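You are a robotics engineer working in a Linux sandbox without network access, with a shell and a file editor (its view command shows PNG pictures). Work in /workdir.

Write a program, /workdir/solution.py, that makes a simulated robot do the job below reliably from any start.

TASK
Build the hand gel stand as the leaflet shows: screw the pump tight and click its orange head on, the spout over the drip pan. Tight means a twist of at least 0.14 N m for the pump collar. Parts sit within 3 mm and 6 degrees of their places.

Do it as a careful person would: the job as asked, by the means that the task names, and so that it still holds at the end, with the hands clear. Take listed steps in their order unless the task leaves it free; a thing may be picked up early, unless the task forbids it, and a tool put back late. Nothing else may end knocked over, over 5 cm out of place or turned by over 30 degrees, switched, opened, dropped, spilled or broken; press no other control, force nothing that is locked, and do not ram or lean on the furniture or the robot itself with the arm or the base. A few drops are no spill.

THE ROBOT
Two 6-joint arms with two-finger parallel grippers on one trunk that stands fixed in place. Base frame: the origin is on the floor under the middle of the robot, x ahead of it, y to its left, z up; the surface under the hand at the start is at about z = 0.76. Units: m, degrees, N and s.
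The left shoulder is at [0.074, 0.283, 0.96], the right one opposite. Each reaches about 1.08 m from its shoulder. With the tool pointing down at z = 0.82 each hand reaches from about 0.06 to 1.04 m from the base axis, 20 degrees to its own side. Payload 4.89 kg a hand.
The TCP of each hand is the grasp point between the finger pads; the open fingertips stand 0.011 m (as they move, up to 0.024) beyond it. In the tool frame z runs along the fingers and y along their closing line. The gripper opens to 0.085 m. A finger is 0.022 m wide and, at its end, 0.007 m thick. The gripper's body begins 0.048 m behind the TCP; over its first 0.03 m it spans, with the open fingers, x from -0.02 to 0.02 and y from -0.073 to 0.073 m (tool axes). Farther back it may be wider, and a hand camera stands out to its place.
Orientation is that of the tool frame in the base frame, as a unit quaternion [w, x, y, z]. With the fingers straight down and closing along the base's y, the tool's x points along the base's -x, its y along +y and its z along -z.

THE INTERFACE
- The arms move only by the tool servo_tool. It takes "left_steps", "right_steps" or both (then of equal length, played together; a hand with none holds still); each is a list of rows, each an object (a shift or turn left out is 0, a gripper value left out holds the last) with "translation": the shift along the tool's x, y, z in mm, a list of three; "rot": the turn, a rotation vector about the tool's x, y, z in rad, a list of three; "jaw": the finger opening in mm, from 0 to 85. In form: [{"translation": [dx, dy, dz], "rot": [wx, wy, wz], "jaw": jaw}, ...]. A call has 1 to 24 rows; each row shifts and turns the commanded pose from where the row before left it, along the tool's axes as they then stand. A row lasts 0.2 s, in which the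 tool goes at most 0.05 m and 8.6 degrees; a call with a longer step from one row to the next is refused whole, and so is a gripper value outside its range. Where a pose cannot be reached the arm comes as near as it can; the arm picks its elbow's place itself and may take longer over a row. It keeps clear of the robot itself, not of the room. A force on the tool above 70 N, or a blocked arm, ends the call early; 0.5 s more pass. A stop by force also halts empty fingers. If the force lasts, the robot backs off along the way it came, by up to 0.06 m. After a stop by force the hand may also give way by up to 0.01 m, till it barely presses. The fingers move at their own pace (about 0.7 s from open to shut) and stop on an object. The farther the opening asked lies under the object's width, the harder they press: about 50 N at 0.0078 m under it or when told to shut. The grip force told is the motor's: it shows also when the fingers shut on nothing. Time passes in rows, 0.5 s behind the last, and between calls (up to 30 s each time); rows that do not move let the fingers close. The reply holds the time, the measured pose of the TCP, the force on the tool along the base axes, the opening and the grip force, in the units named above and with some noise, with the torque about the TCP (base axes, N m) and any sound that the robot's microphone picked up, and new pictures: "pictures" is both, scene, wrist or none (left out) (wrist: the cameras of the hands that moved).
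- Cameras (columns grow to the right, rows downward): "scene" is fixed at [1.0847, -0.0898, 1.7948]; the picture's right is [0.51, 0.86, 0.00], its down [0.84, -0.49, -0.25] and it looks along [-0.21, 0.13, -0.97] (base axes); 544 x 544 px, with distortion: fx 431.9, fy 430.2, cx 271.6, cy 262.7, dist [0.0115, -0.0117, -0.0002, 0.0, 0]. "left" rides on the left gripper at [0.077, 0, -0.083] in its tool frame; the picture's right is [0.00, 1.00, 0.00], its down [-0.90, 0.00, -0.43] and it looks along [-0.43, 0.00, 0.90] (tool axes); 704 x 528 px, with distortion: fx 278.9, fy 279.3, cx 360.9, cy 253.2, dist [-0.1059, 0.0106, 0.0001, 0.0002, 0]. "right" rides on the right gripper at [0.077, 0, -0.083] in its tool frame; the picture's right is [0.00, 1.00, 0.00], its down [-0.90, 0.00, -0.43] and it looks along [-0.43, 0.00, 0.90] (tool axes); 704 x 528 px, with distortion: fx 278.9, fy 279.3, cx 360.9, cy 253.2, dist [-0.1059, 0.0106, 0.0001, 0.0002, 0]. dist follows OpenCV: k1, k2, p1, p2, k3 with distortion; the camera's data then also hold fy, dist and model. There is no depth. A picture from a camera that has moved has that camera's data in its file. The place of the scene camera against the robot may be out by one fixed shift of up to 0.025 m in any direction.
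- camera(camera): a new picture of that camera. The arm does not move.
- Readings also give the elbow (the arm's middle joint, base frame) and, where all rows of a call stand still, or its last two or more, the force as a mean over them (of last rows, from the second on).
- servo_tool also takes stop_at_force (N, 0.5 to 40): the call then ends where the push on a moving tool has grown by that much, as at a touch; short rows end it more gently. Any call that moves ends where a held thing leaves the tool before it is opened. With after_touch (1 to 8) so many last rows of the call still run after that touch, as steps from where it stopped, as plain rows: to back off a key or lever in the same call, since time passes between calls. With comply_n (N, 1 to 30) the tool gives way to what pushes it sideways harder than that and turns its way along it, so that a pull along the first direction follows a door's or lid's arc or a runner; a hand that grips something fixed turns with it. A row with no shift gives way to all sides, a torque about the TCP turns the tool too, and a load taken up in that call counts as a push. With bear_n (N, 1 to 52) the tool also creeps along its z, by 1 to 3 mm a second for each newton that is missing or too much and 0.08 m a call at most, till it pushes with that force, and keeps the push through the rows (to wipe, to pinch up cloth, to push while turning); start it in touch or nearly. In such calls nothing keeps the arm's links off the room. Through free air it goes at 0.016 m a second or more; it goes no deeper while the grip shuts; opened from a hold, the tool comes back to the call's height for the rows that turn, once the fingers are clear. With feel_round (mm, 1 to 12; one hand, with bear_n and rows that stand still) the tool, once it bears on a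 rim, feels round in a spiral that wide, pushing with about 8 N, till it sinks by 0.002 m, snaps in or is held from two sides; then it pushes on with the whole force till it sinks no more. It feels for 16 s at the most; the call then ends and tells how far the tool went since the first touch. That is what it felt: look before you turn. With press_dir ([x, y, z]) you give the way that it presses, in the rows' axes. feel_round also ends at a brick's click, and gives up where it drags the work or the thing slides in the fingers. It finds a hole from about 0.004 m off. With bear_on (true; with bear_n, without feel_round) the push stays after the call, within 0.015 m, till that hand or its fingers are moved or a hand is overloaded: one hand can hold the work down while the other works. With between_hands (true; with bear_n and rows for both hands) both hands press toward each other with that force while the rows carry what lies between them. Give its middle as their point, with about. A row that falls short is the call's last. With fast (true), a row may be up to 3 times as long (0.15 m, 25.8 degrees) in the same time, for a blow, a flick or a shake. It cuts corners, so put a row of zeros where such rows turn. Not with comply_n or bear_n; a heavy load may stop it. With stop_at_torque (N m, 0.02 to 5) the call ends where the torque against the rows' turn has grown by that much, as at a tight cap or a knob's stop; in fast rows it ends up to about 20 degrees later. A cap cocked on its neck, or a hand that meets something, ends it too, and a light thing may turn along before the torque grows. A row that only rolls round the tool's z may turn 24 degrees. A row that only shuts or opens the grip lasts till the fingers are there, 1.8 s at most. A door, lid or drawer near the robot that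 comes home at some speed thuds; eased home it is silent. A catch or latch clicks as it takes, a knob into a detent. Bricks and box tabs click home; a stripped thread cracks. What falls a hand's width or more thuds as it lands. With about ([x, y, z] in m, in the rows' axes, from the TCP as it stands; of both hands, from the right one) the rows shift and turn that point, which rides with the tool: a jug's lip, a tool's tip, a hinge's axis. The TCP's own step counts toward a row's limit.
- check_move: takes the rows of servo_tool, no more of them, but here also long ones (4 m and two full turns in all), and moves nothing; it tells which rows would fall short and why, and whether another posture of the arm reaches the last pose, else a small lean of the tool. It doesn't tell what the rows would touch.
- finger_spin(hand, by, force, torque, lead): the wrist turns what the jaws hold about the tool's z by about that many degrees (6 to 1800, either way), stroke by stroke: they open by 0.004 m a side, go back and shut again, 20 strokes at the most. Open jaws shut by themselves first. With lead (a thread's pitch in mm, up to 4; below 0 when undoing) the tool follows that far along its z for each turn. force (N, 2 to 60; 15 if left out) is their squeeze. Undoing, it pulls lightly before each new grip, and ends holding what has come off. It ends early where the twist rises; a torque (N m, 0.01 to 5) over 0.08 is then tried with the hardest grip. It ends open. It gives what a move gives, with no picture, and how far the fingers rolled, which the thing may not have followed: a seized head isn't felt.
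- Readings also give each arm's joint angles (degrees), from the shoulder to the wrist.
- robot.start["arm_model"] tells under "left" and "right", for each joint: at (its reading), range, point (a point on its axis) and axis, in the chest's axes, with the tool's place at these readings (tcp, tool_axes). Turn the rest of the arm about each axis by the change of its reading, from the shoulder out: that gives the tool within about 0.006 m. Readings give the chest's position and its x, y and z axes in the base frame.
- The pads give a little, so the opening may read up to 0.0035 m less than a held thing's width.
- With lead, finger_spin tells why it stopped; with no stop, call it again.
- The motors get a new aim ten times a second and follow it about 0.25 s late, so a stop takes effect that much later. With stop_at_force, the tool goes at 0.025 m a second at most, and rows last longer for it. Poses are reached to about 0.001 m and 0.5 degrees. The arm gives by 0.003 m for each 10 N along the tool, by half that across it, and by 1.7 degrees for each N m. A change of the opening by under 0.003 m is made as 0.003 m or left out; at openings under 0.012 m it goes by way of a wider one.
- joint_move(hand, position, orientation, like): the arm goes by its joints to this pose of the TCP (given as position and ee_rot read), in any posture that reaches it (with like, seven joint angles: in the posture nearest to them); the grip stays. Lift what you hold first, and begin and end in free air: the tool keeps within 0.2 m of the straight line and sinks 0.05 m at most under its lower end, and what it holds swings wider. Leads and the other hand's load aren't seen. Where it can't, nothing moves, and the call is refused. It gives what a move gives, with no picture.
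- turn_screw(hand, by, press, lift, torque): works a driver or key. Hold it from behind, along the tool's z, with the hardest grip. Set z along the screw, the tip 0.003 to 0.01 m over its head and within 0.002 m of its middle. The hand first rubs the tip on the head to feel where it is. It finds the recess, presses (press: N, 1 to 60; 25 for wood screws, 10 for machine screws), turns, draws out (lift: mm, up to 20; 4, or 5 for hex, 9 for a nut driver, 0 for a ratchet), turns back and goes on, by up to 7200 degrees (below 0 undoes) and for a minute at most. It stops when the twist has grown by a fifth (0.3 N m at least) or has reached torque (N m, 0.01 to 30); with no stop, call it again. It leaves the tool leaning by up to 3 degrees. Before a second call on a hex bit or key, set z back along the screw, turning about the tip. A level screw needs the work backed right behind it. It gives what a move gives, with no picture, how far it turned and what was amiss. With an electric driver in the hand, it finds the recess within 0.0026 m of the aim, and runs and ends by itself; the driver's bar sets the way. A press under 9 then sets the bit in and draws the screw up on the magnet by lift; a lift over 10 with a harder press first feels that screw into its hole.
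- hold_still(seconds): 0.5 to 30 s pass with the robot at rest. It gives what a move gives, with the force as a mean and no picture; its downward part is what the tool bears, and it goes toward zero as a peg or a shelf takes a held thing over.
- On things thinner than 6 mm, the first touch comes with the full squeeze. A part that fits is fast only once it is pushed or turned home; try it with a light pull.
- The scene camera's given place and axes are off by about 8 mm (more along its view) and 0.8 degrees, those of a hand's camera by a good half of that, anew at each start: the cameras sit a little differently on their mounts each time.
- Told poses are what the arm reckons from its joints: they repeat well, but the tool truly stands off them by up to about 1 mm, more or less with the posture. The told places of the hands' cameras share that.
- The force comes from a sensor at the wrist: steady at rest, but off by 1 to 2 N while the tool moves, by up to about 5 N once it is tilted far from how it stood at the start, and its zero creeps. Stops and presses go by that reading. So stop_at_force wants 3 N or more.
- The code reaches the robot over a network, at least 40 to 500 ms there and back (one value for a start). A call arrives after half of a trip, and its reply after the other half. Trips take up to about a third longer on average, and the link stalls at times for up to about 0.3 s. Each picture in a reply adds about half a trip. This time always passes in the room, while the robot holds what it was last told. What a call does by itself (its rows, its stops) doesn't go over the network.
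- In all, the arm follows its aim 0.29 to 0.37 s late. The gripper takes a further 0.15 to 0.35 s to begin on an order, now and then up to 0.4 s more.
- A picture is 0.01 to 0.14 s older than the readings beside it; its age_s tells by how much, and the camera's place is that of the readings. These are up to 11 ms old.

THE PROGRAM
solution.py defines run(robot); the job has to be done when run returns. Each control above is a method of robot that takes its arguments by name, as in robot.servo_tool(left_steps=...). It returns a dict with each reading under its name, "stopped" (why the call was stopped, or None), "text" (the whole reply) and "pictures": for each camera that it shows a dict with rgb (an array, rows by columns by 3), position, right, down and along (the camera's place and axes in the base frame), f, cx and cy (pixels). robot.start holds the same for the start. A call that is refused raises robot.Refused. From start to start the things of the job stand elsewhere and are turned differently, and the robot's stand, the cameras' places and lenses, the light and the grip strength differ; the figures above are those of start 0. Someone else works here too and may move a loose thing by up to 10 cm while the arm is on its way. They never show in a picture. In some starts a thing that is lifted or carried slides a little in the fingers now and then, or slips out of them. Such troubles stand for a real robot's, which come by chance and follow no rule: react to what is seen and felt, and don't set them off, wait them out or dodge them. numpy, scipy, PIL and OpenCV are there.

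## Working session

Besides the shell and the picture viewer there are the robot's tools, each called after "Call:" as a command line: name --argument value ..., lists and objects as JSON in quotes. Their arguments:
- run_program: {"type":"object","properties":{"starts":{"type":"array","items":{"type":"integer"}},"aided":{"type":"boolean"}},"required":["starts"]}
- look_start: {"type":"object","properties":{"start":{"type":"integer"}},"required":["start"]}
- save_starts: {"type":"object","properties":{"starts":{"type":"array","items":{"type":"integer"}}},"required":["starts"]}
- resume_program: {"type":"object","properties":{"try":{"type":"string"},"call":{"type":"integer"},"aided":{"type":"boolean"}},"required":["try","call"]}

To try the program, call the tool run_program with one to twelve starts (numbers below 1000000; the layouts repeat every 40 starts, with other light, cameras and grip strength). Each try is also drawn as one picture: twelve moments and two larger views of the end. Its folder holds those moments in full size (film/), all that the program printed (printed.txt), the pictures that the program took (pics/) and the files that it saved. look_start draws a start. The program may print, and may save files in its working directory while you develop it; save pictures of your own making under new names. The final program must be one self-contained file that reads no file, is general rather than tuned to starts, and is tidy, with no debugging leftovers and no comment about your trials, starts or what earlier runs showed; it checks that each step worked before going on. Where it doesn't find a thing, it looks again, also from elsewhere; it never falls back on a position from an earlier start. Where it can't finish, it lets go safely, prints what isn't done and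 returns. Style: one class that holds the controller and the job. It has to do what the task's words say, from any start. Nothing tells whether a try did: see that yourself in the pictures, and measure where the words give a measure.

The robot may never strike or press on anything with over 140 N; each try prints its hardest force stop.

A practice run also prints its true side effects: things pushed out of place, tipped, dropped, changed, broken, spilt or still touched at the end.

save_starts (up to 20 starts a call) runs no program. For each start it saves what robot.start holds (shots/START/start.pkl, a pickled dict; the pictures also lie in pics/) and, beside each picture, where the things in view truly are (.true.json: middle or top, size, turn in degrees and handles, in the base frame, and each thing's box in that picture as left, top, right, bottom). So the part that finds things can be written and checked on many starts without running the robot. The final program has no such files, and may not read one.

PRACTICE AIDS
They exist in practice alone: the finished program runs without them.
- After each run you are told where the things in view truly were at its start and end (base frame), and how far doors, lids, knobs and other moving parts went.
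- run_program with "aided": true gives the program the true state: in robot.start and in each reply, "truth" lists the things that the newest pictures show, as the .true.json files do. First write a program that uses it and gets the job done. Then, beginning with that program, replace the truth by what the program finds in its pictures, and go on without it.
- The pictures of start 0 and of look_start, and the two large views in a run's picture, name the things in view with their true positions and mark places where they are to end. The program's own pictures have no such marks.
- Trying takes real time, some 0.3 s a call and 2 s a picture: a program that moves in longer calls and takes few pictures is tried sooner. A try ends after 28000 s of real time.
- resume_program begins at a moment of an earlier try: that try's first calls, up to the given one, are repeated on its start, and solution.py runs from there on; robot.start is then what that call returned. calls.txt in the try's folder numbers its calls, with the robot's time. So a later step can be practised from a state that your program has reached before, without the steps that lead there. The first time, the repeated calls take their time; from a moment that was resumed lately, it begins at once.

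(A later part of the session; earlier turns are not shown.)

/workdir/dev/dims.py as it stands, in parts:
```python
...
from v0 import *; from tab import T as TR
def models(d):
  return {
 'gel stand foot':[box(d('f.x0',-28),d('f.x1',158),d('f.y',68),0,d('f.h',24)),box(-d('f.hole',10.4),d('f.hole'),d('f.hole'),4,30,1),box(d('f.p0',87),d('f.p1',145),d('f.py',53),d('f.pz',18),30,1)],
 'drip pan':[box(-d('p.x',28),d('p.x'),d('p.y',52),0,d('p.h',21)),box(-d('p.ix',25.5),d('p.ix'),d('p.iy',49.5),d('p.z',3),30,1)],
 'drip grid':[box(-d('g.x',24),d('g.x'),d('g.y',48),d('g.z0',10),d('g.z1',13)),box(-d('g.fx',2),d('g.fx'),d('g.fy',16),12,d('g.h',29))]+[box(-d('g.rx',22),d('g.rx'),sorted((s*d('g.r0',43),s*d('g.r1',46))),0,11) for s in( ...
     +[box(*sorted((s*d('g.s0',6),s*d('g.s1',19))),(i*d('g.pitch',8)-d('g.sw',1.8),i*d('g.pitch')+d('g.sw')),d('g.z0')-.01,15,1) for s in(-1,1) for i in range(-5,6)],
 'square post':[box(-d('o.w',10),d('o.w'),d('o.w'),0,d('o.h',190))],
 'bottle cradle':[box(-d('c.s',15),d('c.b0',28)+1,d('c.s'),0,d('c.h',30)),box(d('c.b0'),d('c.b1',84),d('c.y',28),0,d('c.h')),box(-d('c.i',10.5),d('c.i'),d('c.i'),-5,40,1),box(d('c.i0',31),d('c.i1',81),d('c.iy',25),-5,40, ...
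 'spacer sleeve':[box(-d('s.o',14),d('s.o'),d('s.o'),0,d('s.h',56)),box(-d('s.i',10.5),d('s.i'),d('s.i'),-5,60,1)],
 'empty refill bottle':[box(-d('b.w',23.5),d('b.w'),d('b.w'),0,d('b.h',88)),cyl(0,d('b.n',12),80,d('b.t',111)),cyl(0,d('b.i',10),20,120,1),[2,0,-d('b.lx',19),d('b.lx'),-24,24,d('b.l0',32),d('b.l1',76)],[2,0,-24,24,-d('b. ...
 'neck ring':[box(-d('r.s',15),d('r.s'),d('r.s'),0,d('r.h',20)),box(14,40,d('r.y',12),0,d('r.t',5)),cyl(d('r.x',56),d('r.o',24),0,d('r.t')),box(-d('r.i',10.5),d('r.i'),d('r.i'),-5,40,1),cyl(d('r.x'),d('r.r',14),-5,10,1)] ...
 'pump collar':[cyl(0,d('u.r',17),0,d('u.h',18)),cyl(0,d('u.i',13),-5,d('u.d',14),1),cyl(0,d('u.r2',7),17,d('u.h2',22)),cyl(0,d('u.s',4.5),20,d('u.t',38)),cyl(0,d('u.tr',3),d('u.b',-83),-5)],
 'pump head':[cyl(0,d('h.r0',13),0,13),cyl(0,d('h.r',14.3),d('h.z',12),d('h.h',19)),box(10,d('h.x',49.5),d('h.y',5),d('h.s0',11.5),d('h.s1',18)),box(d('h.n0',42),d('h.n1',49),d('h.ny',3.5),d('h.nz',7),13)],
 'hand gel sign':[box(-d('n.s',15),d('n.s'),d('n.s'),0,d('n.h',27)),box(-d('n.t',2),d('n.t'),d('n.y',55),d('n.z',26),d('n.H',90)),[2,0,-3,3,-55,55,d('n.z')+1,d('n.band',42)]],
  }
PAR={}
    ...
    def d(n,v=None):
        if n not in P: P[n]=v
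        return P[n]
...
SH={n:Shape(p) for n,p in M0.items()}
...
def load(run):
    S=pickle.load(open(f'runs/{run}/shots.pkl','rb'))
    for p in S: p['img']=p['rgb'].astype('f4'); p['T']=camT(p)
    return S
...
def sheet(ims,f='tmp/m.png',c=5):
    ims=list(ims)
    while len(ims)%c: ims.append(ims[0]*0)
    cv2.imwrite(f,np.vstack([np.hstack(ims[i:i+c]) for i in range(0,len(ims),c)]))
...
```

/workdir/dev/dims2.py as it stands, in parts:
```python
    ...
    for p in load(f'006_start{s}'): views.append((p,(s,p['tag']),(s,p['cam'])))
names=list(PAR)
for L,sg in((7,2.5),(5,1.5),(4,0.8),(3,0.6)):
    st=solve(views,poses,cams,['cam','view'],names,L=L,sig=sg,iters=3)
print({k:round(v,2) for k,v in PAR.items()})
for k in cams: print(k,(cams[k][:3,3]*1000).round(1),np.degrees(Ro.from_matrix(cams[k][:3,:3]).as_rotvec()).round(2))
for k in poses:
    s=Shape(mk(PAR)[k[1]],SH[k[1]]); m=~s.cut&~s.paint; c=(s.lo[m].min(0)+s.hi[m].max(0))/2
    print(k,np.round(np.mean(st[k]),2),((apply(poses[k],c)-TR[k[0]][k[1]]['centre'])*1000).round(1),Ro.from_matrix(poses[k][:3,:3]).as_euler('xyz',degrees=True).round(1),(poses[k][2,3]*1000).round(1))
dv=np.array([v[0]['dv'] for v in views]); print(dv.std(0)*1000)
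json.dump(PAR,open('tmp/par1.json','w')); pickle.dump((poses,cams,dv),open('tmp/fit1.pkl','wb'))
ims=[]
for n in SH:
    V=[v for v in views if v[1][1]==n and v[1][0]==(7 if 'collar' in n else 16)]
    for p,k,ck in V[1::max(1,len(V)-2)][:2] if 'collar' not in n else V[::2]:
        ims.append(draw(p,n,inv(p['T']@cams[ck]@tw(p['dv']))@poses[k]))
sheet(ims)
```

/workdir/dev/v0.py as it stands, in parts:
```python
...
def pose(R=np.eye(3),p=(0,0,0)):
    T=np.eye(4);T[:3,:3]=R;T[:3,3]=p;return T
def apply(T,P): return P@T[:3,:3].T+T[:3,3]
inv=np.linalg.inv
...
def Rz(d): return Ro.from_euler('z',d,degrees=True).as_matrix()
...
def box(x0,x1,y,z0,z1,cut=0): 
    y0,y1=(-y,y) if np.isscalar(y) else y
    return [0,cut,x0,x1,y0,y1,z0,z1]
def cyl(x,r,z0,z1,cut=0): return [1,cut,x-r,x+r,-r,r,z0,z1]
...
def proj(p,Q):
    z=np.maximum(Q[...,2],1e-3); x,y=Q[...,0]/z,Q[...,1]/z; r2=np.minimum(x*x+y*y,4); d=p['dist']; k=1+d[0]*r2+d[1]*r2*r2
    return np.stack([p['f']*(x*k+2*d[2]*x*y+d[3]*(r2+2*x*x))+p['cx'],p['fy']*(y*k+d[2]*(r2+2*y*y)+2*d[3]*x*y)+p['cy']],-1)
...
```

View /workdir/tmp/m.png

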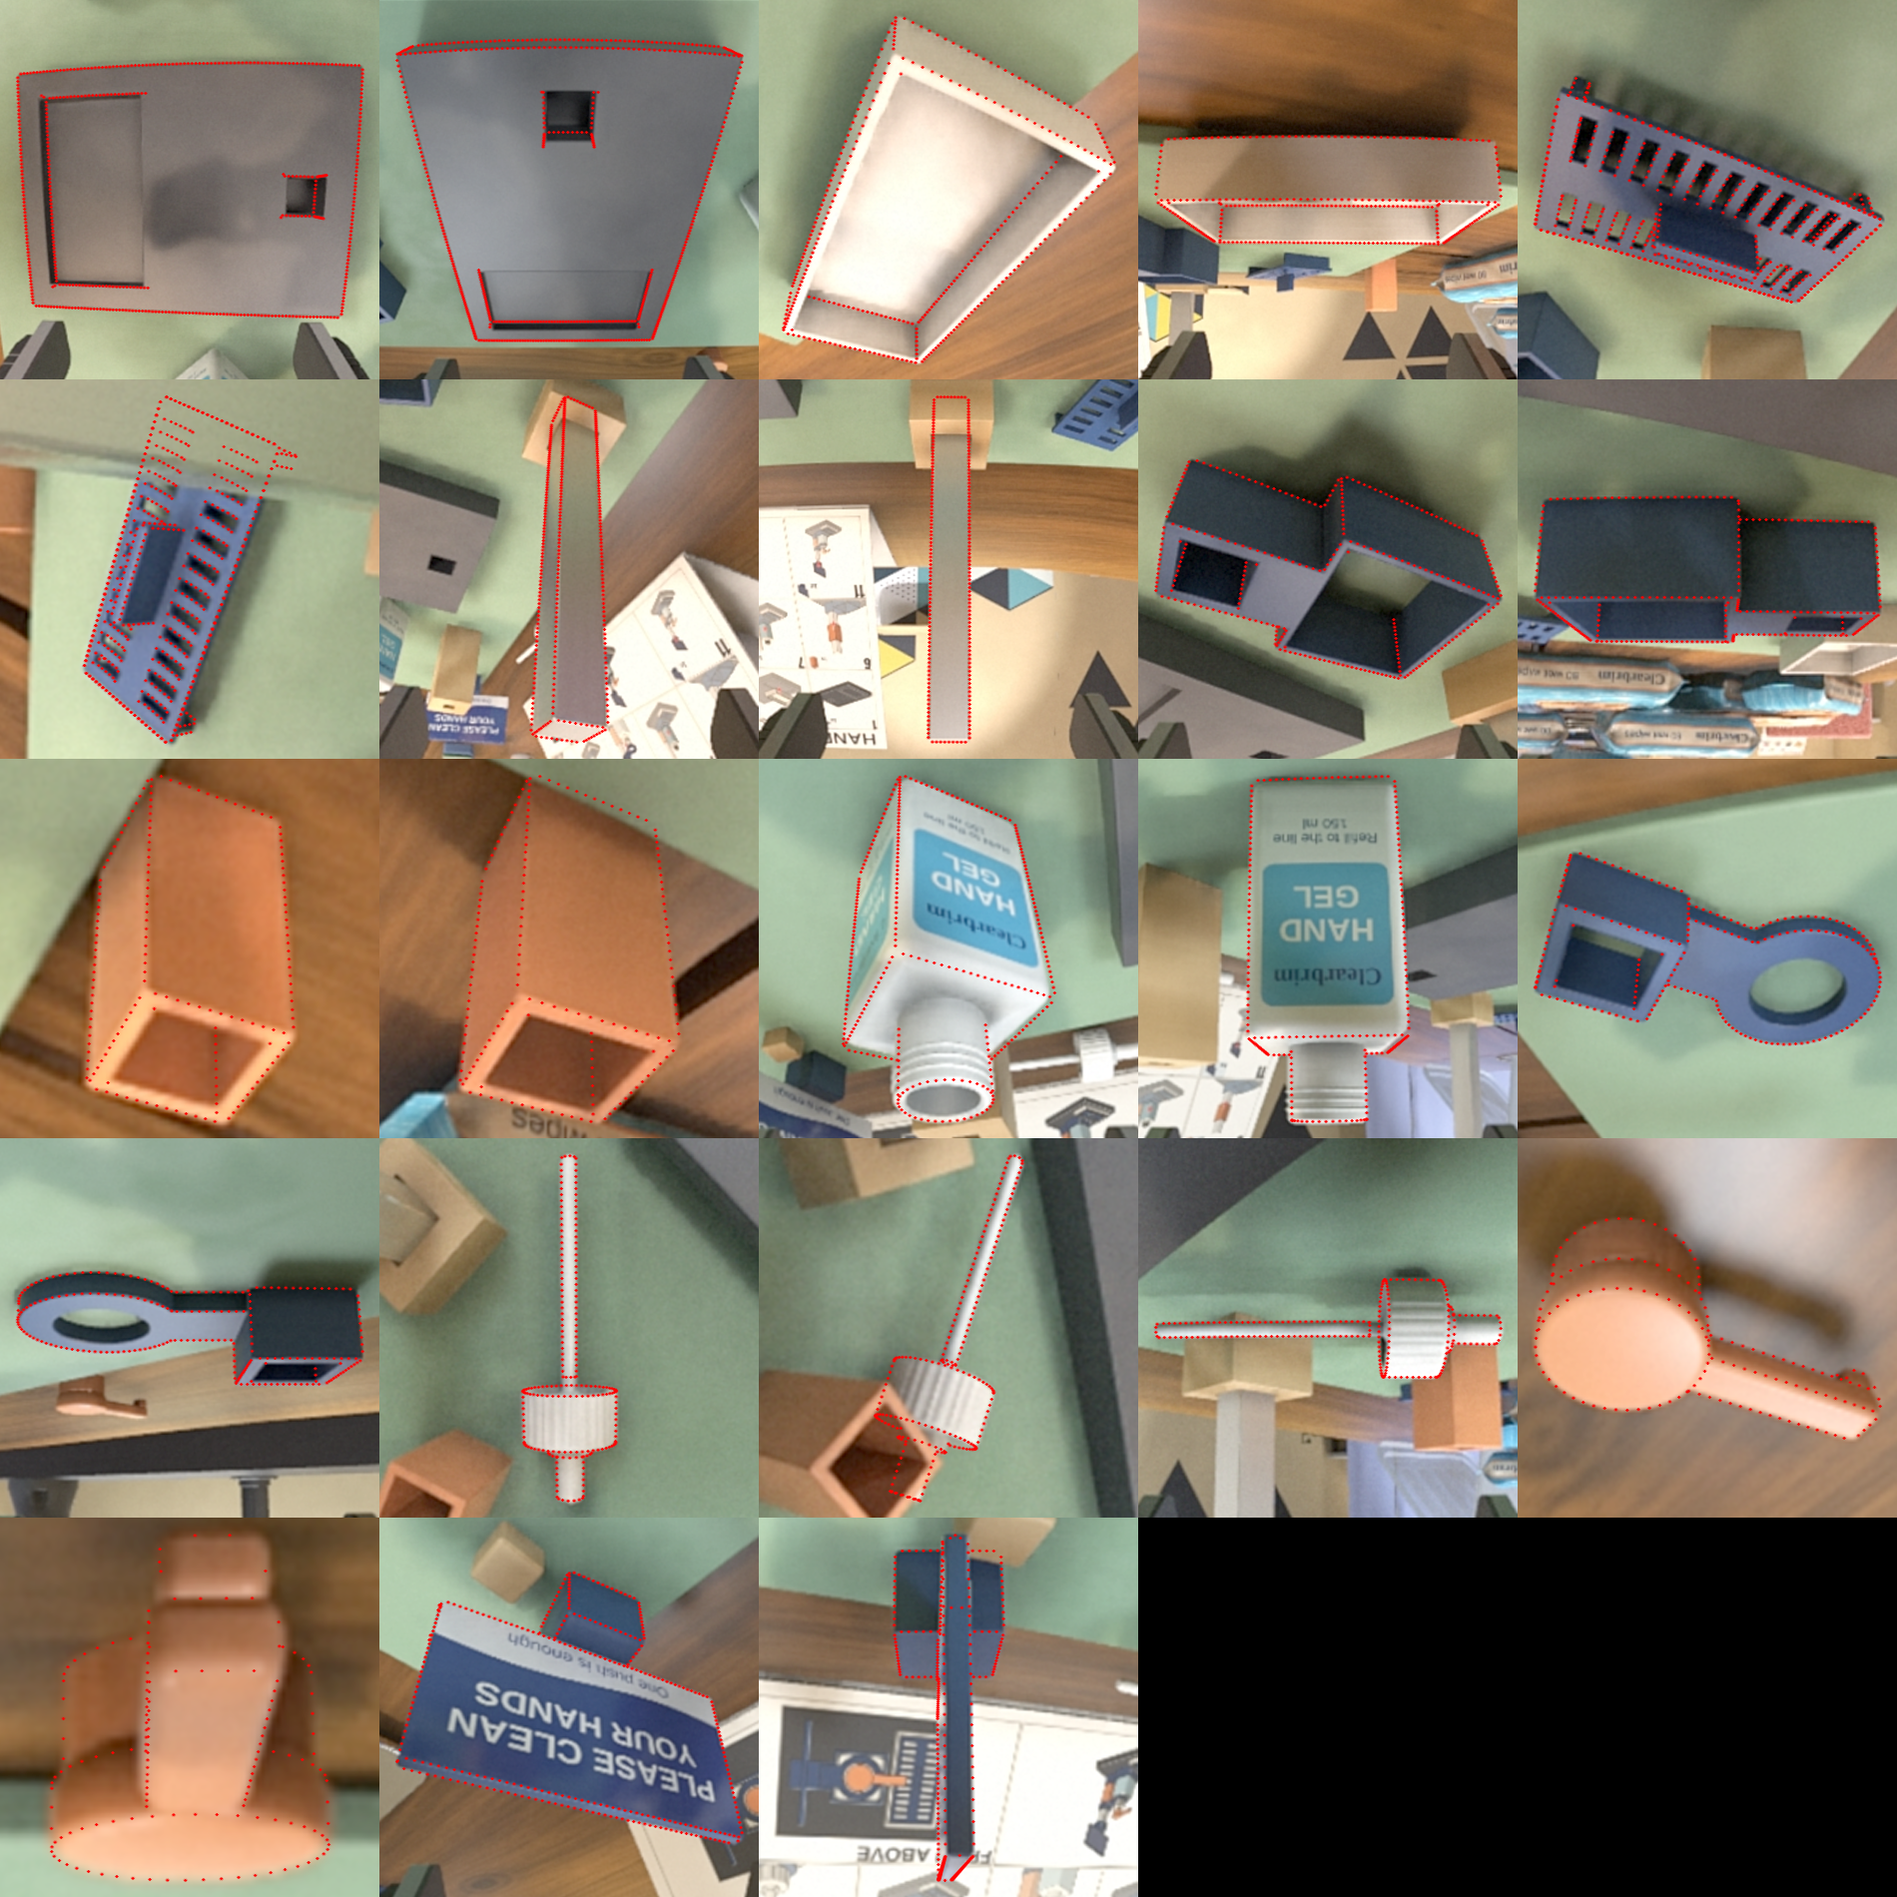

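```bash
cd /workdir; python3 - <<'E'
import re
s=open('dev/dims.py').read()
a=s.index('def models(d):'); b=s.index('PAR={}')
new='''def cy(x,y,r,z0,z1): return [1,0,x-r,x+r,y-r,y+r,z0,z1]
def models(d):
  w,r=d('b.w',24),d('b.r',5)
  return {
 'gel stand foot':[box(d('f.x0',-28),d('f.x1',158),d('f.y',68),0,d('f.h',24)),box(-d('f.hole',10.4),d('f.hole'),d('f.hole'),d('f.hz',4),d('f.h'),1),box(d('f.p0',87),d('f.p1',145),d('f.py',53),d('f.pz',18),d('f.h'),1)],
 'drip pan':[box(-d('p.x',28),d('p.x'),d('p.y',52),0,d('p.h',21)),box(-d('p.ix',25.5),d('p.ix'),d('p.iy',49.5),d('p.z',3),d('p.h'),1)],
 'drip grid':[box(-d('g.x',24),d('g.x'),d('g.y',48),d('g.z0',10),d('g.z1',13)),box(-d('g.fx',2),d('g.fx'),d('g.fy',16),d('g.z1'),d('g.h',29))]+[box(-d('g.rx',22),d('g.rx'),sorted((s*d('g.r0',43),s*d('g.r1',46))),0,d('g.z0')) for s in(-1,1)]
     +[box(*sorted((s*d('g.s0',6),s*d('g.s1',19))),(i*d('g.pitch',8)-d('g.sw',1.8),i*d('g.pitch')+d('g.sw')),d('g.z0'),d('g.z1'),1) for s in(-1,1) for i in range(-5,6)],
 'square post':[box(-d('o.w',10),d('o.w'),d('o.w'),30,d('o.h',190))],
 'bottle cradle':[box(-d('c.s',15),d('c.b0',28)+1,d('c.s'),0,d('c.h',30)),box(d('c.b0'),d('c.b1',84),d('c.y',28),0,d('c.h')),box(-d('c.i',10.5),d('c.i'),d('c.i'),0,d('c.h'),1),box(d('c.i0',31),d('c.i1',81),d('c.iy',25),0,d('c.h'),1)],
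 'spacer sleeve':[box(-d('s.o',14),d('s.o'),d('s.o'),0,d('s.h',56)),box(-d('s.i',10.5),d('s.i'),d('s.i'),0,d('s.h'),1)],
 'empty refill bottle':[box(-w,w,w-r,d('b.z',1),d('b.h',86)),box(r-w,w-r,w,d('b.z'),d('b.h'))]+[cy(i*(w-r),j*(w-r),r,d('b.z'),d('b.h')) for i in(-1,1) for j in(-1,1)]+[cyl(0,d('b.n0',12),80,100),cyl(0,d('b.n',13),d('b.nz',99),110.5),cyl(0,d('b.i',10),20,110.5,1),[2,0,-d('b.lx',19),d('b.lx'),-w,w,d('b.l0',34),d('b.l1',77)],[2,0,-w,w,-d('b.lx'),d('b.lx'),d('b.l0'),d('b.l1')]],
 'neck ring':[box(-d('r.s',15),d('r.s'),d('r.s'),0,d('r.h',20)),box(d('r.s'),40,d('r.y',12),0,d('r.t',5.5)),cyl(d('r.x',56),d('r.o',24),0,d('r.t')),box(-d('r.i',10.5),d('r.i'),d('r.i'),0,d('r.h'),1),cyl(d('r.x'),d('r.r',14),0,d('r.t'),1)],
 'pump collar':[cyl(0,d('u.r',17),0,d('u.h',18.7)),cyl(0,d('u.r2',8),d('u.h'),d('u.h2',23)),cyl(0,d('u.s',5),d('u.h2'),d('u.t',40)),cyl(0,d('u.tr',2.5),d('u.b',-79),0)],
 'pump head':[cyl(0,d('h.r0',13),0,d('h.z',12)),cyl(0,d('h.r',14.3),d('h.z',12),d('h.h',18.5)),box(10,d('h.x',49.5),d('h.y',4.5),d('h.s0',12),d('h.s1',17.5)),box(d('h.n0',43),d('h.n1',49),d('h.ny',3.5),d('h.nz',7.5),d('h.s0'))],
 'hand gel sign':[box(-d('n.s',15),d('n.s'),d('n.s'),0,d('n.h',25.5)),box(-d('n.t',2.5),d('n.t'),d('n.y',55),d('n.h'),d('n.H',89)),[2,0,-d('n.t'),d('n.t'),-d('n.y'),d('n.y'),d('n.h'),d('n.band',42)]],
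 'board':[box(-d('B.x',155),d('B.x'),d('B.y',340),0,d('B.h',10.5)),box(d('B.a0',-115),d('B.a1',-75),(d('B.a2',-170),d('B.a3',-130)),d('B.h'),d('B.az',37)),
    box(d('B.b0',-108),d('B.b1',-72),(d('B.b2',142),d('B.b3',178)),d('B.h'),d('B.bz',97)),box(d('B.c0',-96),d('B.c1',-84),(d('B.c2',154),d('B.c3',166)),30,d('B.bz'),1),box(d('B.d0',-93),d('B.d1',-77),(d('B.d2',252),d('B.d3',268)),d('B.h'),d('B.dz',23))],
  }
'''
s=s[:a]+new+s[b:]
open('dev/dims.py','w').write(s)
s=open('dev/dims2.py').read()
s=s.replace("names=list(PAR)","""names=[k for k in PAR if k not in('b.z',) and k[0]!='B']
for k in poses:
    if TR[k[0]][k[1]]['tilt']==0 and 'post' in k[1]: poses[k][2,3]=0.771
cams=pickle.load(open('tmp/fit1.pkl','rb'))[1]""").replace("print({k:round(v,2) for k,v in PAR.items()})","print({k:float(round(v,2)) for k,v in PAR.items()})").replace("open('tmp/fit1.pkl','wb')","open('tmp/fit2.pkl','wb')").replace("for n in SH:","for n in list(SH)[:-1]:")
s=s.replace("for k in poses:\n    s=Shape","for k in []:\n    s=Shape")
open('dev/dims2.py','w').write(s)
E
time python3 dev/dims2.py; cat > tmp/ortho.py <<'E'
import sys; sys.path.insert(0,'dev')
from dims import *
poses,cams,dv=pickle.load(open('tmp/fit2.pkl','rb'))
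print({k:(v[2,3]*1000).round(1) for k,v in poses.items()})
S=load('006_start16'); B=pose(Rz(180),[0.71,-0.02,0.76]); ims=[]
for i,z in ((39,0.097),(63,0.023),(17,0.037),(34,0.0105)):
    p=S[i]; print(p['tag']); C=p['T']@cams[16,p['cam']]
    y0=0.1 if i>30 else -0.24
    Y,X=np.meshgrid(np.arange(y0,y0+0.2,0.00025),np.arange(-0.17,-0.02,0.00025))
    im=cv2.remap(p['rgb'],proj(p,apply(inv(C)@B,np.stack([X,Y,X*0+z],-1))).astype('f4'),None,cv2.INTER_CUBIC)[...,::-1].copy()
    for k in range(0,20,2): cv2.line(im,(k*40,0),(k*40,600),(255,255,0),1); cv2.putText(im,f'{y0*1000+k*10:.0f}',(k*40,12),0,0.4,(0,0,255))
    for k in range(1,15,2): cv2.line(im,(0,k*40),(800,k*40),(255,255,0),1); cv2.putText(im,f'{-170+k*10:.0f}',(0,k*40),0,0.4,(0,0,255))
    ims.append(im[:600,:800])
sheet(ims,'tmp/m1.png',2)
E
python3 tmp/ortho.py
```

```text
{'b.w': 24.36, 'b.r': 4.6, 'f.x0': -26.38, 'f.x1': 161.79, 'f.y': 68.66, 'f.h': 22.18, 'f.hole': 10.64, 'f.hz': 2.7, 'f.p0': 89.65, 'f.p1': 148.93, 'f.py': 53.82, 'f.pz': 13.62, 'p.x': 28.43, 'p.y': 52.9, 'p.h': 20.53, 'p.ix': 25.71, 'p.iy': 50.15, 'p.z': 3.48, 'g.x': 24.44, 'g.y': 48.79, 'g.z0': 9.99, 'g.z1': 10.0, 'g.fx': 1.95, 'g.fy': 15.73, 'g.h': 25.95, 'g.rx': 22.15, 'g.r0': 42.78, 'g.r1': 48.78, 'g.s0': 5.97, 'g.s1': 18.96, 'g.pitch': 8.15, 'g.sw': 1.99, 'o.w': 9.86, 'o.h': 192.32, 'c.s': 15.07, 'c.b0': 28.72, 'c.h': 29.92, 'c.b1': 85.26, 'c.y': 28.29, 'c.i': 10.68, 'c.i0': 31.58, 'c.i1': 82.46, 'c.iy': 25.44, 's.o': 13.85, 's.h': 56.73, 's.i': 10.7, 'b.z': 1.0, 'b.h': 83.04, 'b.n0': 13.27, 'b.n': 13.76, 'b.nz': 100.76, 'b.i': 9.93, 'b.lx': 19.58, 'b.l0': 31.2, 'b.l1': 76.88, 'r.s': 15.07, 'r.h': 19.89, 'r.y': 12.18, 'r.t': 5.73, 'r.x': 57.15, 'r.o': 24.45, 'r.i': 10.81, 'r.r': 14.58, 'u.r': 17.1, 'u.h': 19.12, 'u.r2': 7.85, 'u.h2': 23.81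, 'u.s': 5.06, 'u.t': 41.14, 'u.tr': 2.52, 'u.b': -80.27, 'h.r0': 13.26, 'h.z': 11.87, 'h.r': 14.5, 'h.h': 18.73, 'h.x': 50.51, 'h.y': 4.68, 'h.s0': 12.65, 'h.s1': 17.86, 'h.n0': 44.39, 'h.n1': 50.7, 'h.ny': 3.56, 'h.nz': 7.35, 'n.s': 15.13, 'n.h': 26.02, 'n.t': 2.52, 'n.y': 55.62, 'n.H': 90.34, 'n.band': 41.88, 'B.x': 155.0, 'B.y': 340.0, 'B.h': 10.5, 'B.a0': -115.0, 'B.a1': -75.0, 'B.a2': -170.0, 'B.a3': -130.0, 'B.az': 37.0, 'B.b0': -108.0, 'B.b1': -72.0, 'B.b2': 142.0, 'B.b3': 178.0, 'B.bz': 97.0, 'B.c0': -96.0, 'B.c1': -84.0, 'B.c2': 154.0, 'B.c3': 166.0, 'B.d0': -93.0, 'B.d1': -77.0, 'B.d2': 252.0, 'B.d3': 268.0, 'B.dz': 23.0}
(16, 'left') [ 0.5  0.6 -3.5] [-0.    0.11 -0.34]
(16, 'right') [-5.4 -0.3 -8.3] [-0.03  0.04  0.35]
(7, 'left') [  4.2  -0.6 -10.1] [-0.14  0.28  0.15]
(7, 'right') [  0.5   1.4 -13.9] [-0.61  0.09  0.21]
[0.1020435  0.1132256  0.09868284 0.25499007 0.20851834 0.10774941]
{(16, 'gel stand foot'): np.float64(772.7), (16, 'drip pan'): np.float64(771.3), (16, 'drip grid'): np.float64(773.8), (16, 'square post'): np.float64(768.5), (16, 'bottle cradle'): np.float64(771.1), (16, 'spacer sleeve'): np.float64(760.0), (16, 'empty refill bottle'): np.float64(771.4), (16, 'neck ring'): np.float64(770.8), (16, 'pump collar'): np.float64(777.5), (16, 'pump head'): np.float64(759.6), (16, 'hand gel sign'): np.float64(770.3), (7, 'gel stand foot'): np.float64(773.4), (7, 'drip pan'): np.float64(766.2), (7, 'drip grid'): np.float64(769.3), (7, 'square post'): np.float64(768.8), (7, 'bottle cradle'): np.float64(760.6), (7, 'spacer sleeve'): np.float64(771.4), (7, 'pump collar'): np.float64(788.5), (7, 'empty refill bottle'): np.float64(771.7), (7, 'neck ring'): np.float64(771.1), (7, 'pump head'): np.float64(770.8), (7, 'hand gel sign'): np.float64(770.8)}
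empty refill bottle
hand gel sign
square post
gel stand foot
real	0m13.257s
user	0m25.122s
sys	0m0.528s
```

View /workdir/tmp/m1.png

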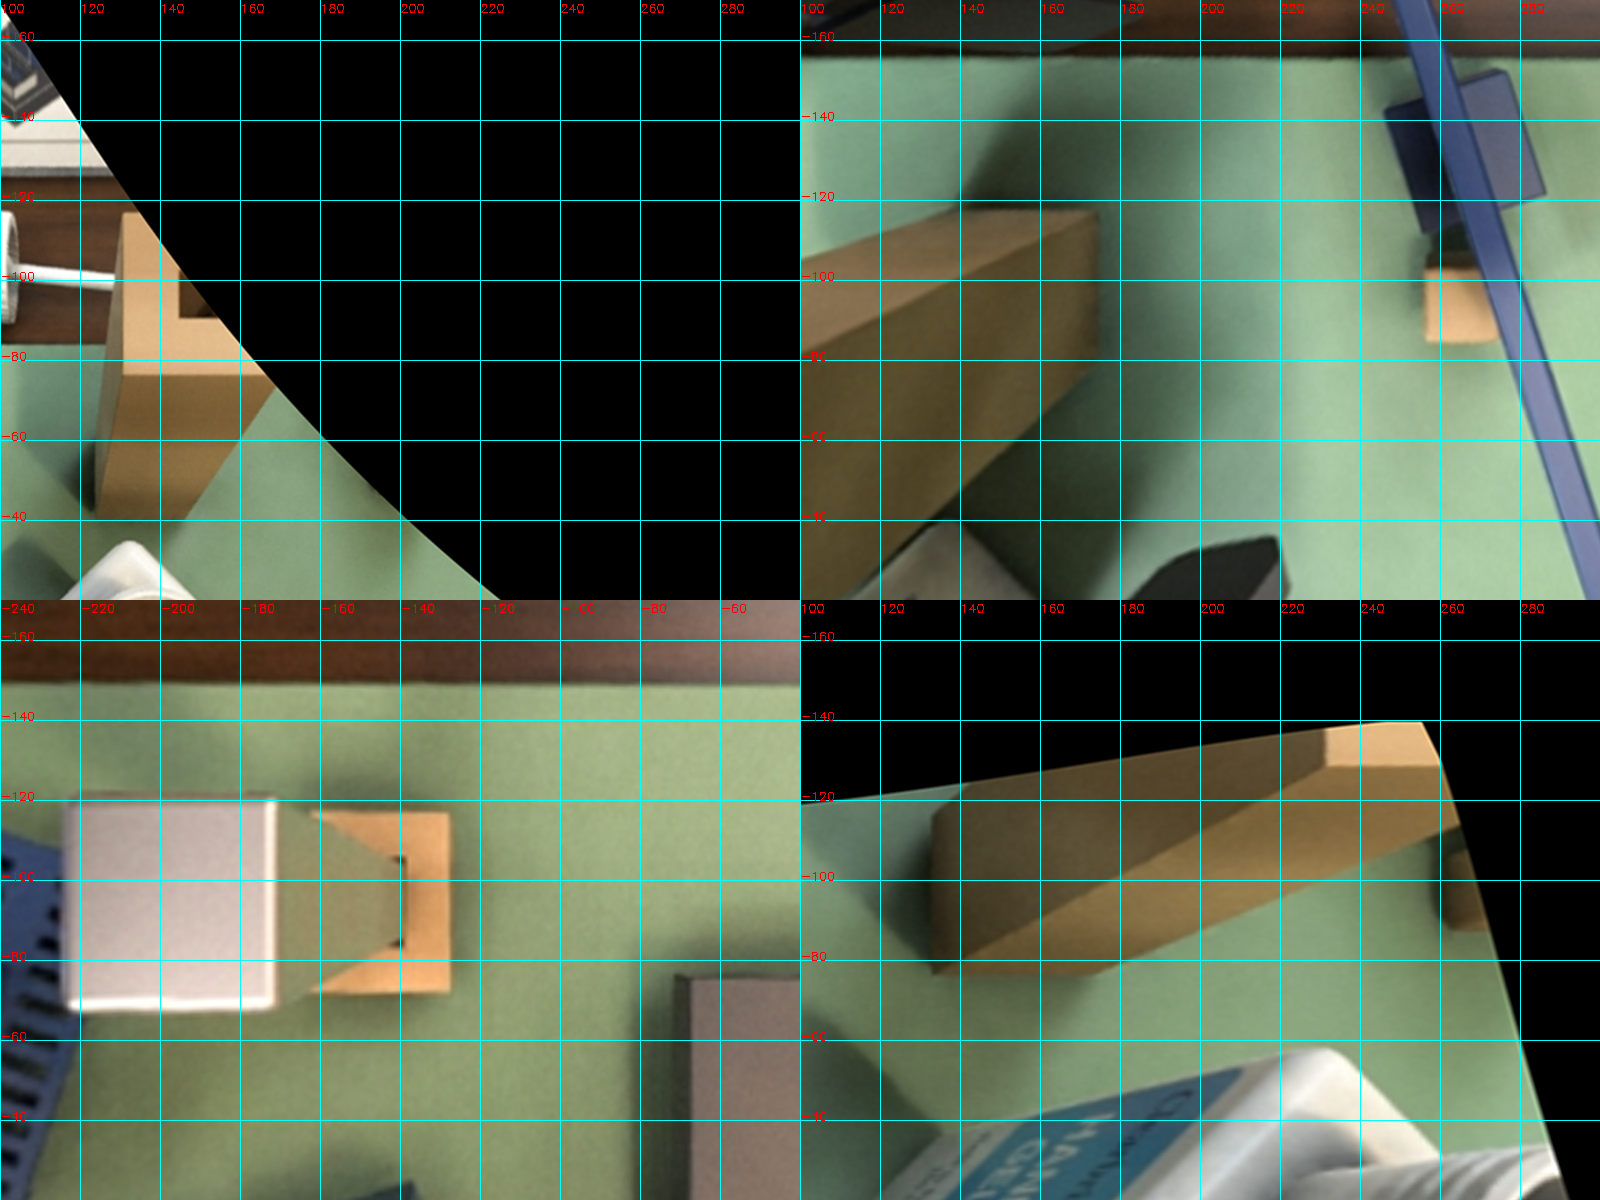

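```bash
cd /workdir; python3 - <<'E'
s=open('dev/dims.py').read()
s=s.replace("110.5","d('b.t',110)").replace("d('B.a0',-115),d('B.a1',-75),(d('B.a2',-170),d('B.a3',-130))","d('B.a0',-117),d('B.a1',-73),(d('B.a2',-172),d('B.a3',-128))")
s=s.replace("d('B.b0',-108),d('B.b1',-72),(d('B.b2',142),d('B.b3',178))","d('B.b0',-116),d('B.b1',-76),(d('B.b2',132),d('B.b3',172))").replace("d('B.c0',-96),d('B.c1',-84),(d('B.c2',154),d('B.c3',166))","d('B.c0',-102),d('B.c1',-90),(d('B.c2',146),d('B.c3',158))").replace("d('B.d0',-93),d('B.d1',-77),(d('B.d2',252),d('B.d3',268))","d('B.d0',-104),d('B.d1',-86),(d('B.d2',256),d('B.d3',274))")
s=s.replace("d('f.x0',-28),d('f.x1',158),d('f.y',68),0","d('f.x0',-26),d('f.x1',160),d('f.y',67.9),d('f.z',1)").replace("d('f.p0',87),d('f.p1',145)","d('f.p0',88.7),d('f.p1',147.3)").replace("d('f.pz',18)","d('f.pz',16)").replace("d('g.z0',10)","d('g.z0',10)").replace("d('g.z1',13)","d('g.z0')+d('g.t',3)").replace("d('g.z1')","d('g.z0')+d('g.t')")
open('dev/dims.py','w').write(s)
s=open('dev/dims2.py').read()
s=s.replace("if k not in('b.z',) and k[0]!='B']","if k not in('b.z','f.y','p.y','g.y','c.y','f.h','o.h','B.h','g.z0')]; PAR.update({'p.y':51.9,'g.y':47.9,'c.y':27.9})\nfor s in(16,7):\n    poses[s,'board']=pose(Rz(180),[0.71,-0.02,0.76] if s==16 else [0.76,0.03,0.76]); poses[s,'gel stand foot']=poses[s,'board']@pose(p=[-0.05,0,0.011])\nviews+=[(dict(p),(k[0],'board'),c) for p,k,c in views if any(n in k[1] for n in('foot','post','sign','refill'))]")
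open('dev/dims2.py','w').write(s)
E
time python3 dev/dims2.py; python3 tmp/ortho.py | head -1 | sed 's/np.float64//g'
```

```text
{(16, 'gel stand foot'): (772.7), (16, 'drip pan'): (771.3), (16, 'drip grid'): (773.8), (16, 'square post'): (768.5), (16, 'bottle cradle'): (771.1), (16, 'spacer sleeve'): (760.0), (16, 'empty refill bottle'): (771.4), (16, 'neck ring'): (770.8), (16, 'pump collar'): (777.5), (16, 'pump head'): (759.6), (16, 'hand gel sign'): (770.3), (7, 'gel stand foot'): (773.4), (7, 'drip pan'): (766.2), (7, 'drip grid'): (769.3), (7, 'square post'): (768.8), (7, 'bottle cradle'): (760.6), (7, 'spacer sleeve'): (771.4), (7, 'pump collar'): (788.5), (7, 'empty refill bottle'): (771.7), (7, 'neck ring'): (771.1), (7, 'pump head'): (770.8), (7, 'hand gel sign'): (770.8)}Traceback (most recent call last):
  File "/workdir/dev/dims2.py", line 11, in <module>
    if TR[k[0]][k[1]]['tilt']==0 and 'post' in k[1]: poses[k][2,3]=0.771
       ~~~~~~~~^^^^^^
KeyError: 'board'

real	0m0.754s
user	0m0.517s
sys	0m0.436s
```

View /workdir/tmp/m.png

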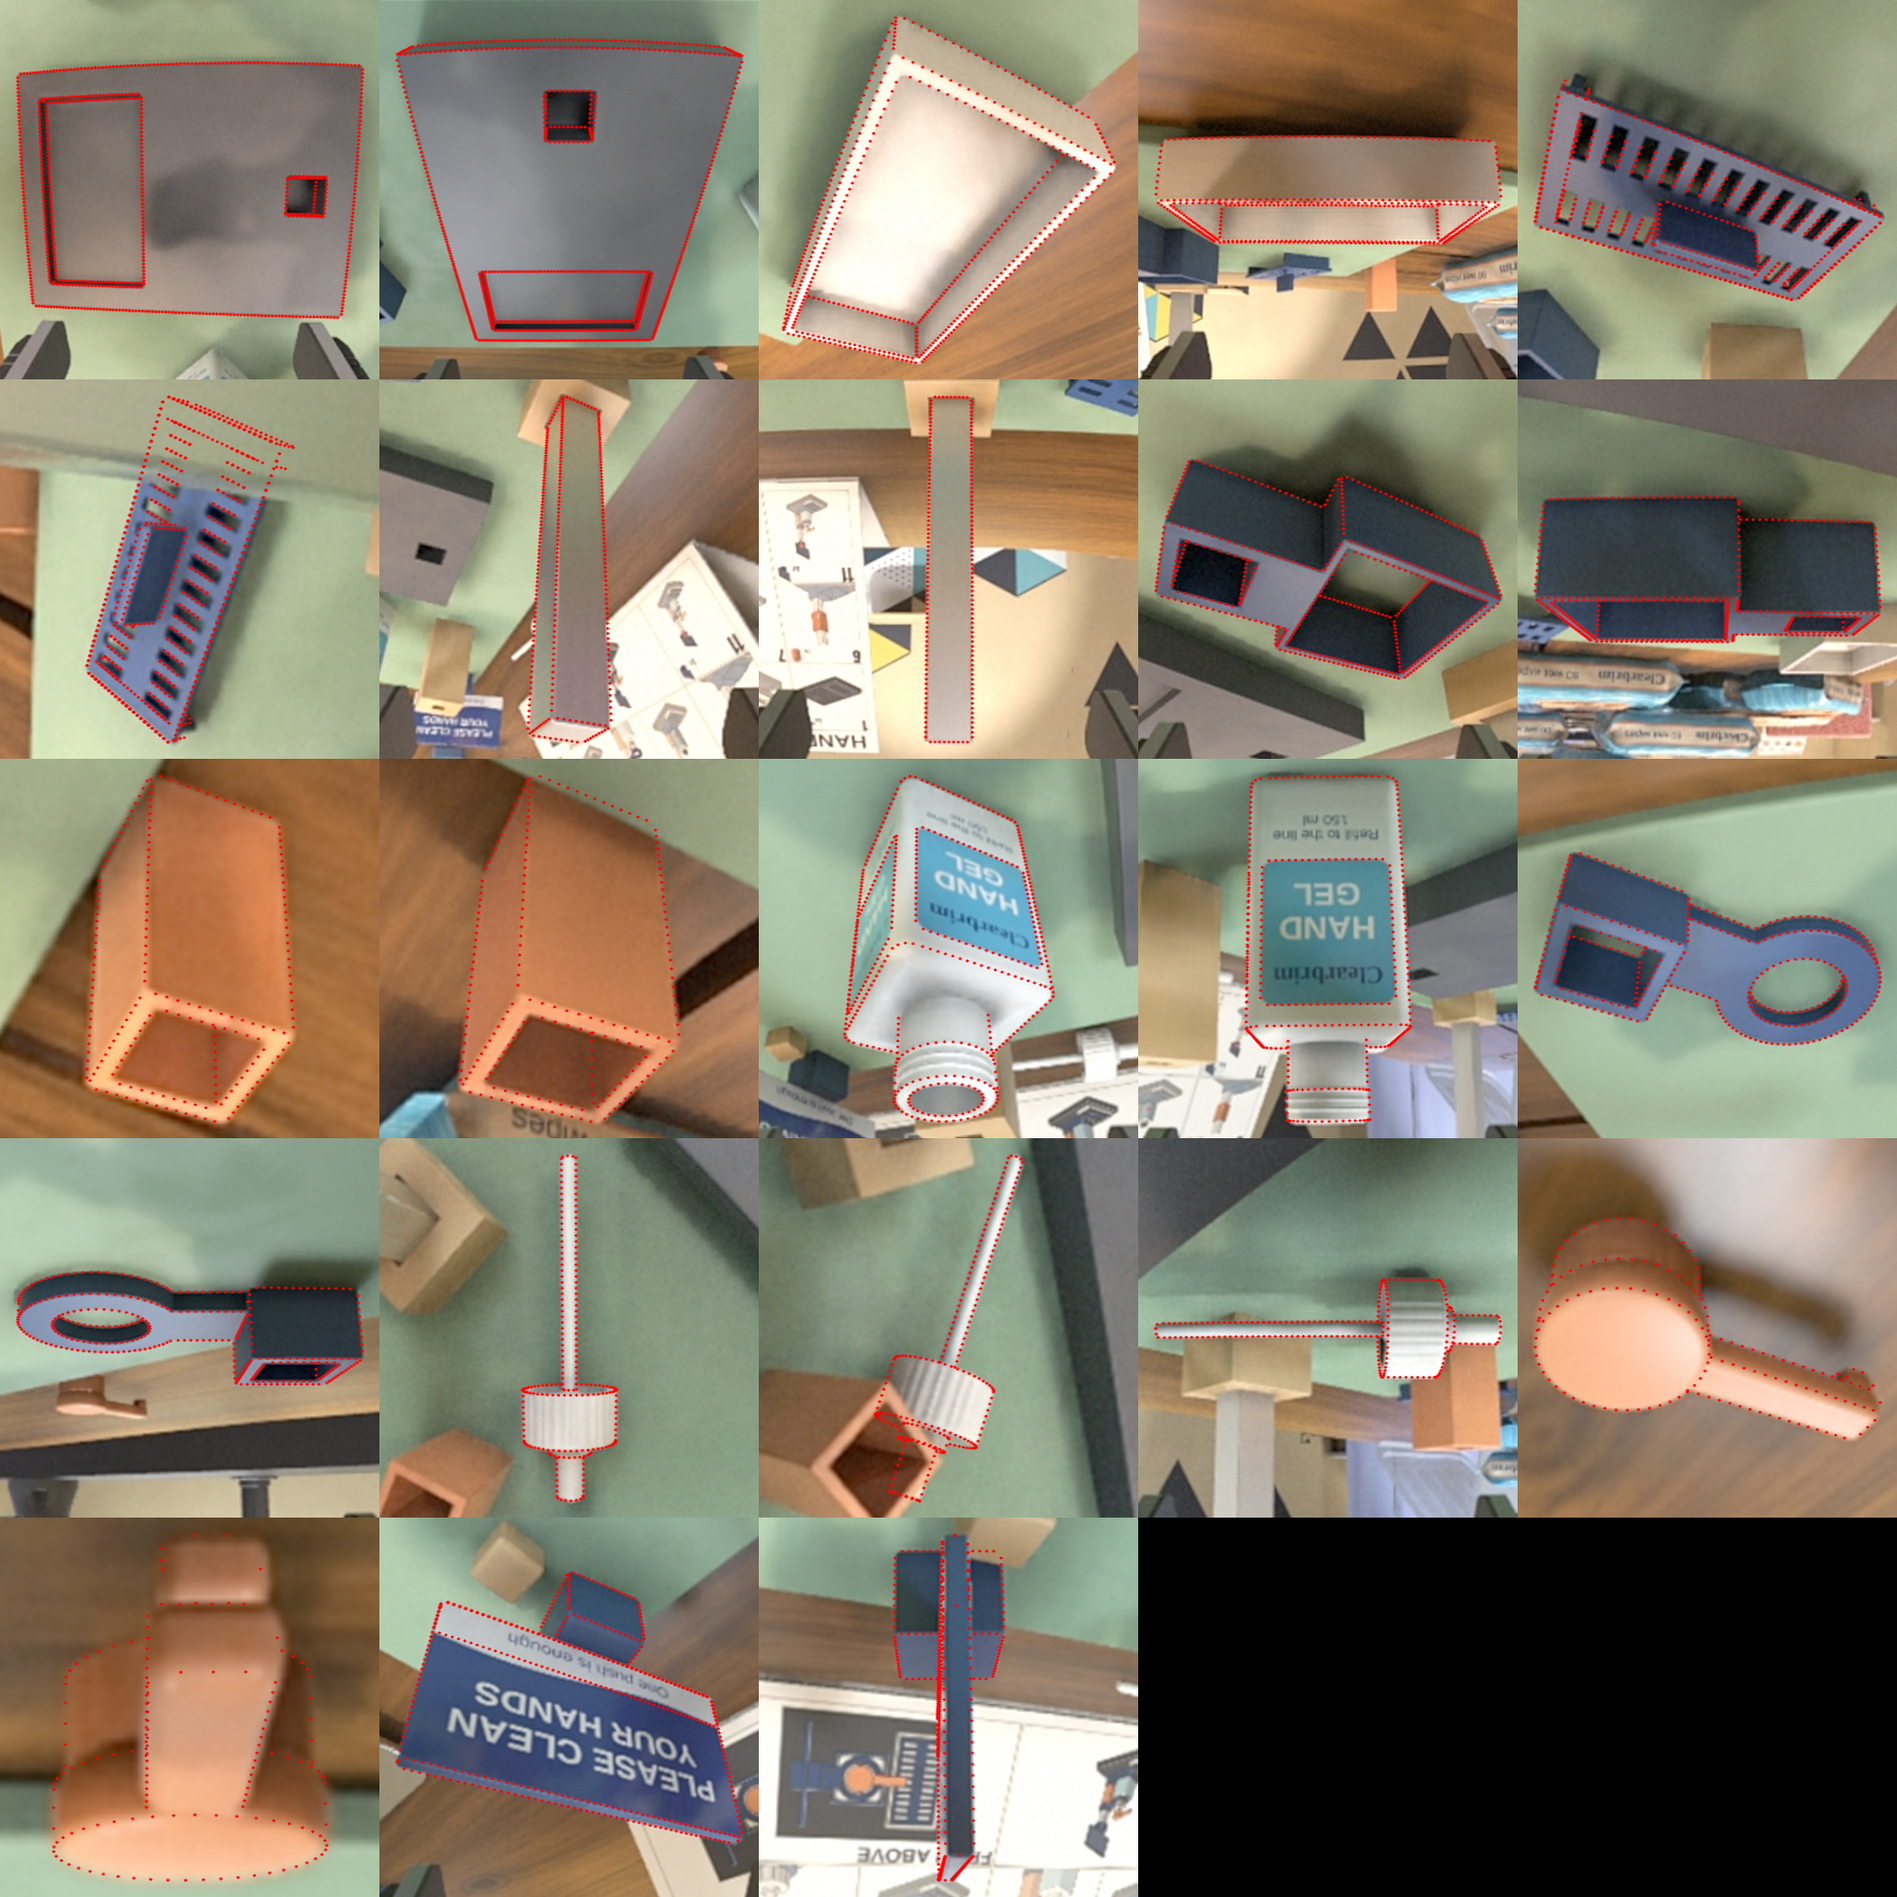

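```bash
cd /workdir; sed -i "s/if TR\[k\[0\]\]\[k\[1\]\]\['tilt'\]==0 and 'post'/if 'post'/; s/'g.z0')\]/'g.z0','g.t')]/; s/for n in list(SH)\[:-1\]:/for n in ['drip grid','board']:/; s/V\[1::max(1,len(V)-2)\]\[:2\] if 'collar' not in n else V\[::2\]/(V[:3] if 'grid' in n else V[3::6][:3])/; s/@poses\[k\]))/@poses[k],520))/; s/sheet(ims)/sheet(ims,c=3)/" dev/dims2.py;  python3 dev/dims2.py; python3 tmp/ortho.py | head -1 | sed 's/np.float64//g'
```

```text
{'b.w': 23.96, 'b.r': 4.67, 'f.x0': -26.08, 'f.x1': 159.94, 'f.y': 67.9, 'f.z': 2.21, 'f.h': 24.0, 'f.hole': 10.51, 'f.hz': 4.65, 'f.p0': 88.63, 'f.p1': 147.23, 'f.py': 53.21, 'f.pz': 15.53, 'p.x': 27.9, 'p.y': 51.9, 'p.h': 20.17, 'p.ix': 25.24, 'p.iy': 49.21, 'p.z': 3.42, 'g.x': 23.95, 'g.y': 47.9, 'g.z0': 10.0, 'g.t': 3.0, 'g.fx': 2.0, 'g.fy': 15.46, 'g.h': 28.56, 'g.rx': 22.06, 'g.r0': 43.69, 'g.r1': 46.13, 'g.s0': 5.99, 'g.s1': 18.99, 'g.pitch': 8.0, 'g.sw': 1.99, 'o.w': 9.74, 'o.h': 190.0, 'c.s': 14.82, 'c.b0': 28.24, 'c.h': 29.39, 'c.b1': 83.77, 'c.y': 27.9, 'c.i': 10.49, 'c.i0': 31.03, 'c.i1': 81.02, 'c.iy': 24.99, 's.o': 13.63, 's.h': 55.82, 's.i': 10.51, 'b.z': 1.0, 'b.h': 80.41, 'b.n0': 13.07, 'b.n': 13.47, 'b.nz': 97.81, 'b.t': 107.31, 'b.i': 9.77, 'b.lx': 19.24, 'b.l0': 29.54, 'b.l1': 74.4, 'r.s': 14.77, 'r.h': 19.5, 'r.y': 11.94, 'r.t': 5.62, 'r.x': 56.03, 'r.o': 23.97, 'r.i': 10.59, 'r.r': 14.29, 'u.r': 16.87, 'u.h': 18.81, 'u.r2': 7.78, 'u.h2': 23.29, 'u.s': 4.97, 'u.t': 40.44, 'u.tr': 2.49, 'u.b': -79.32, 'h.r0': 12.99, 'h.z': 11.64, 'h.r': 14.21, 'h.h': 18.36, 'h.x': 49.5, 'h.y': 4.57, 'h.s0': 12.36, 'h.s1': 17.53, 'h.n0': 43.55, 'h.n1': 49.68, 'h.ny': 3.5, 'h.nz': 7.16, 'n.s': 14.86, 'n.h': 25.61, 'n.t': 2.47, 'n.y': 54.67, 'n.H': 88.84, 'n.band': 41.24, 'B.x': 154.29, 'B.y': 339.31, 'B.h': 10.5, 'B.a0':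 -117.03, 'B.a1': -73.09, 'B.a2': -171.98, 'B.a3': -128.33, 'B.az': 40.21, 'B.b0': -115.09, 'B.b1': -75.37, 'B.b2': 129.95, 'B.b3': 169.64, 'B.bz': 96.53, 'B.c0': -101.4, 'B.c1': -89.13, 'B.c2': 143.74, 'B.c3': 155.81, 'B.d0': -104.3, 'B.d1': -85.9, 'B.d2': 255.98, 'B.d3': 273.83, 'B.dz': 24.08}
(16, 'left') [ 0.5  0.  -1. ] [ 0.03  0.11 -0.39]
(16, 'right') [-5.3 -0.8 -5.6] [0.01 0.05 0.3 ]
(7, 'left') [ 4.2 -1.  -7.6] [-0.1   0.27  0.1 ]
(7, 'right') [  0.5   0.9 -11.1] [-0.58  0.07  0.19]
[0.11540488 0.11882414 0.11104063 0.25730308 0.25702132 0.20888268]
{(16, 'gel stand foot'): (770.3), (16, 'drip pan'): (771.3), (16, 'drip grid'): (770.7), (16, 'square post'): (769.2), (16, 'bottle cradle'): (771.1), (16, 'spacer sleeve'): (760.2), (16, 'empty refill bottle'): (773.6), (16, 'neck ring'): (771.0), (16, 'pump collar'): (777.5), (16, 'pump head'): (759.7), (16, 'hand gel sign'): (771.0), (7, 'gel stand foot'): (771.0), (7, 'drip pan'): (766.4), (7, 'drip grid'): (766.2), (7, 'square post'): (769.6), (7, 'bottle cradle'): (760.7), (7, 'spacer sleeve'): (771.7), (7, 'pump collar'): (788.4), (7, 'empty refill bottle'): (773.9), (7, 'neck ring'): (771.3), (7, 'pump head'): (771.0), (7, 'hand gel sign'): (771.5), (16, 'board'): (760.1), (7, 'board'): (760.7)}
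```

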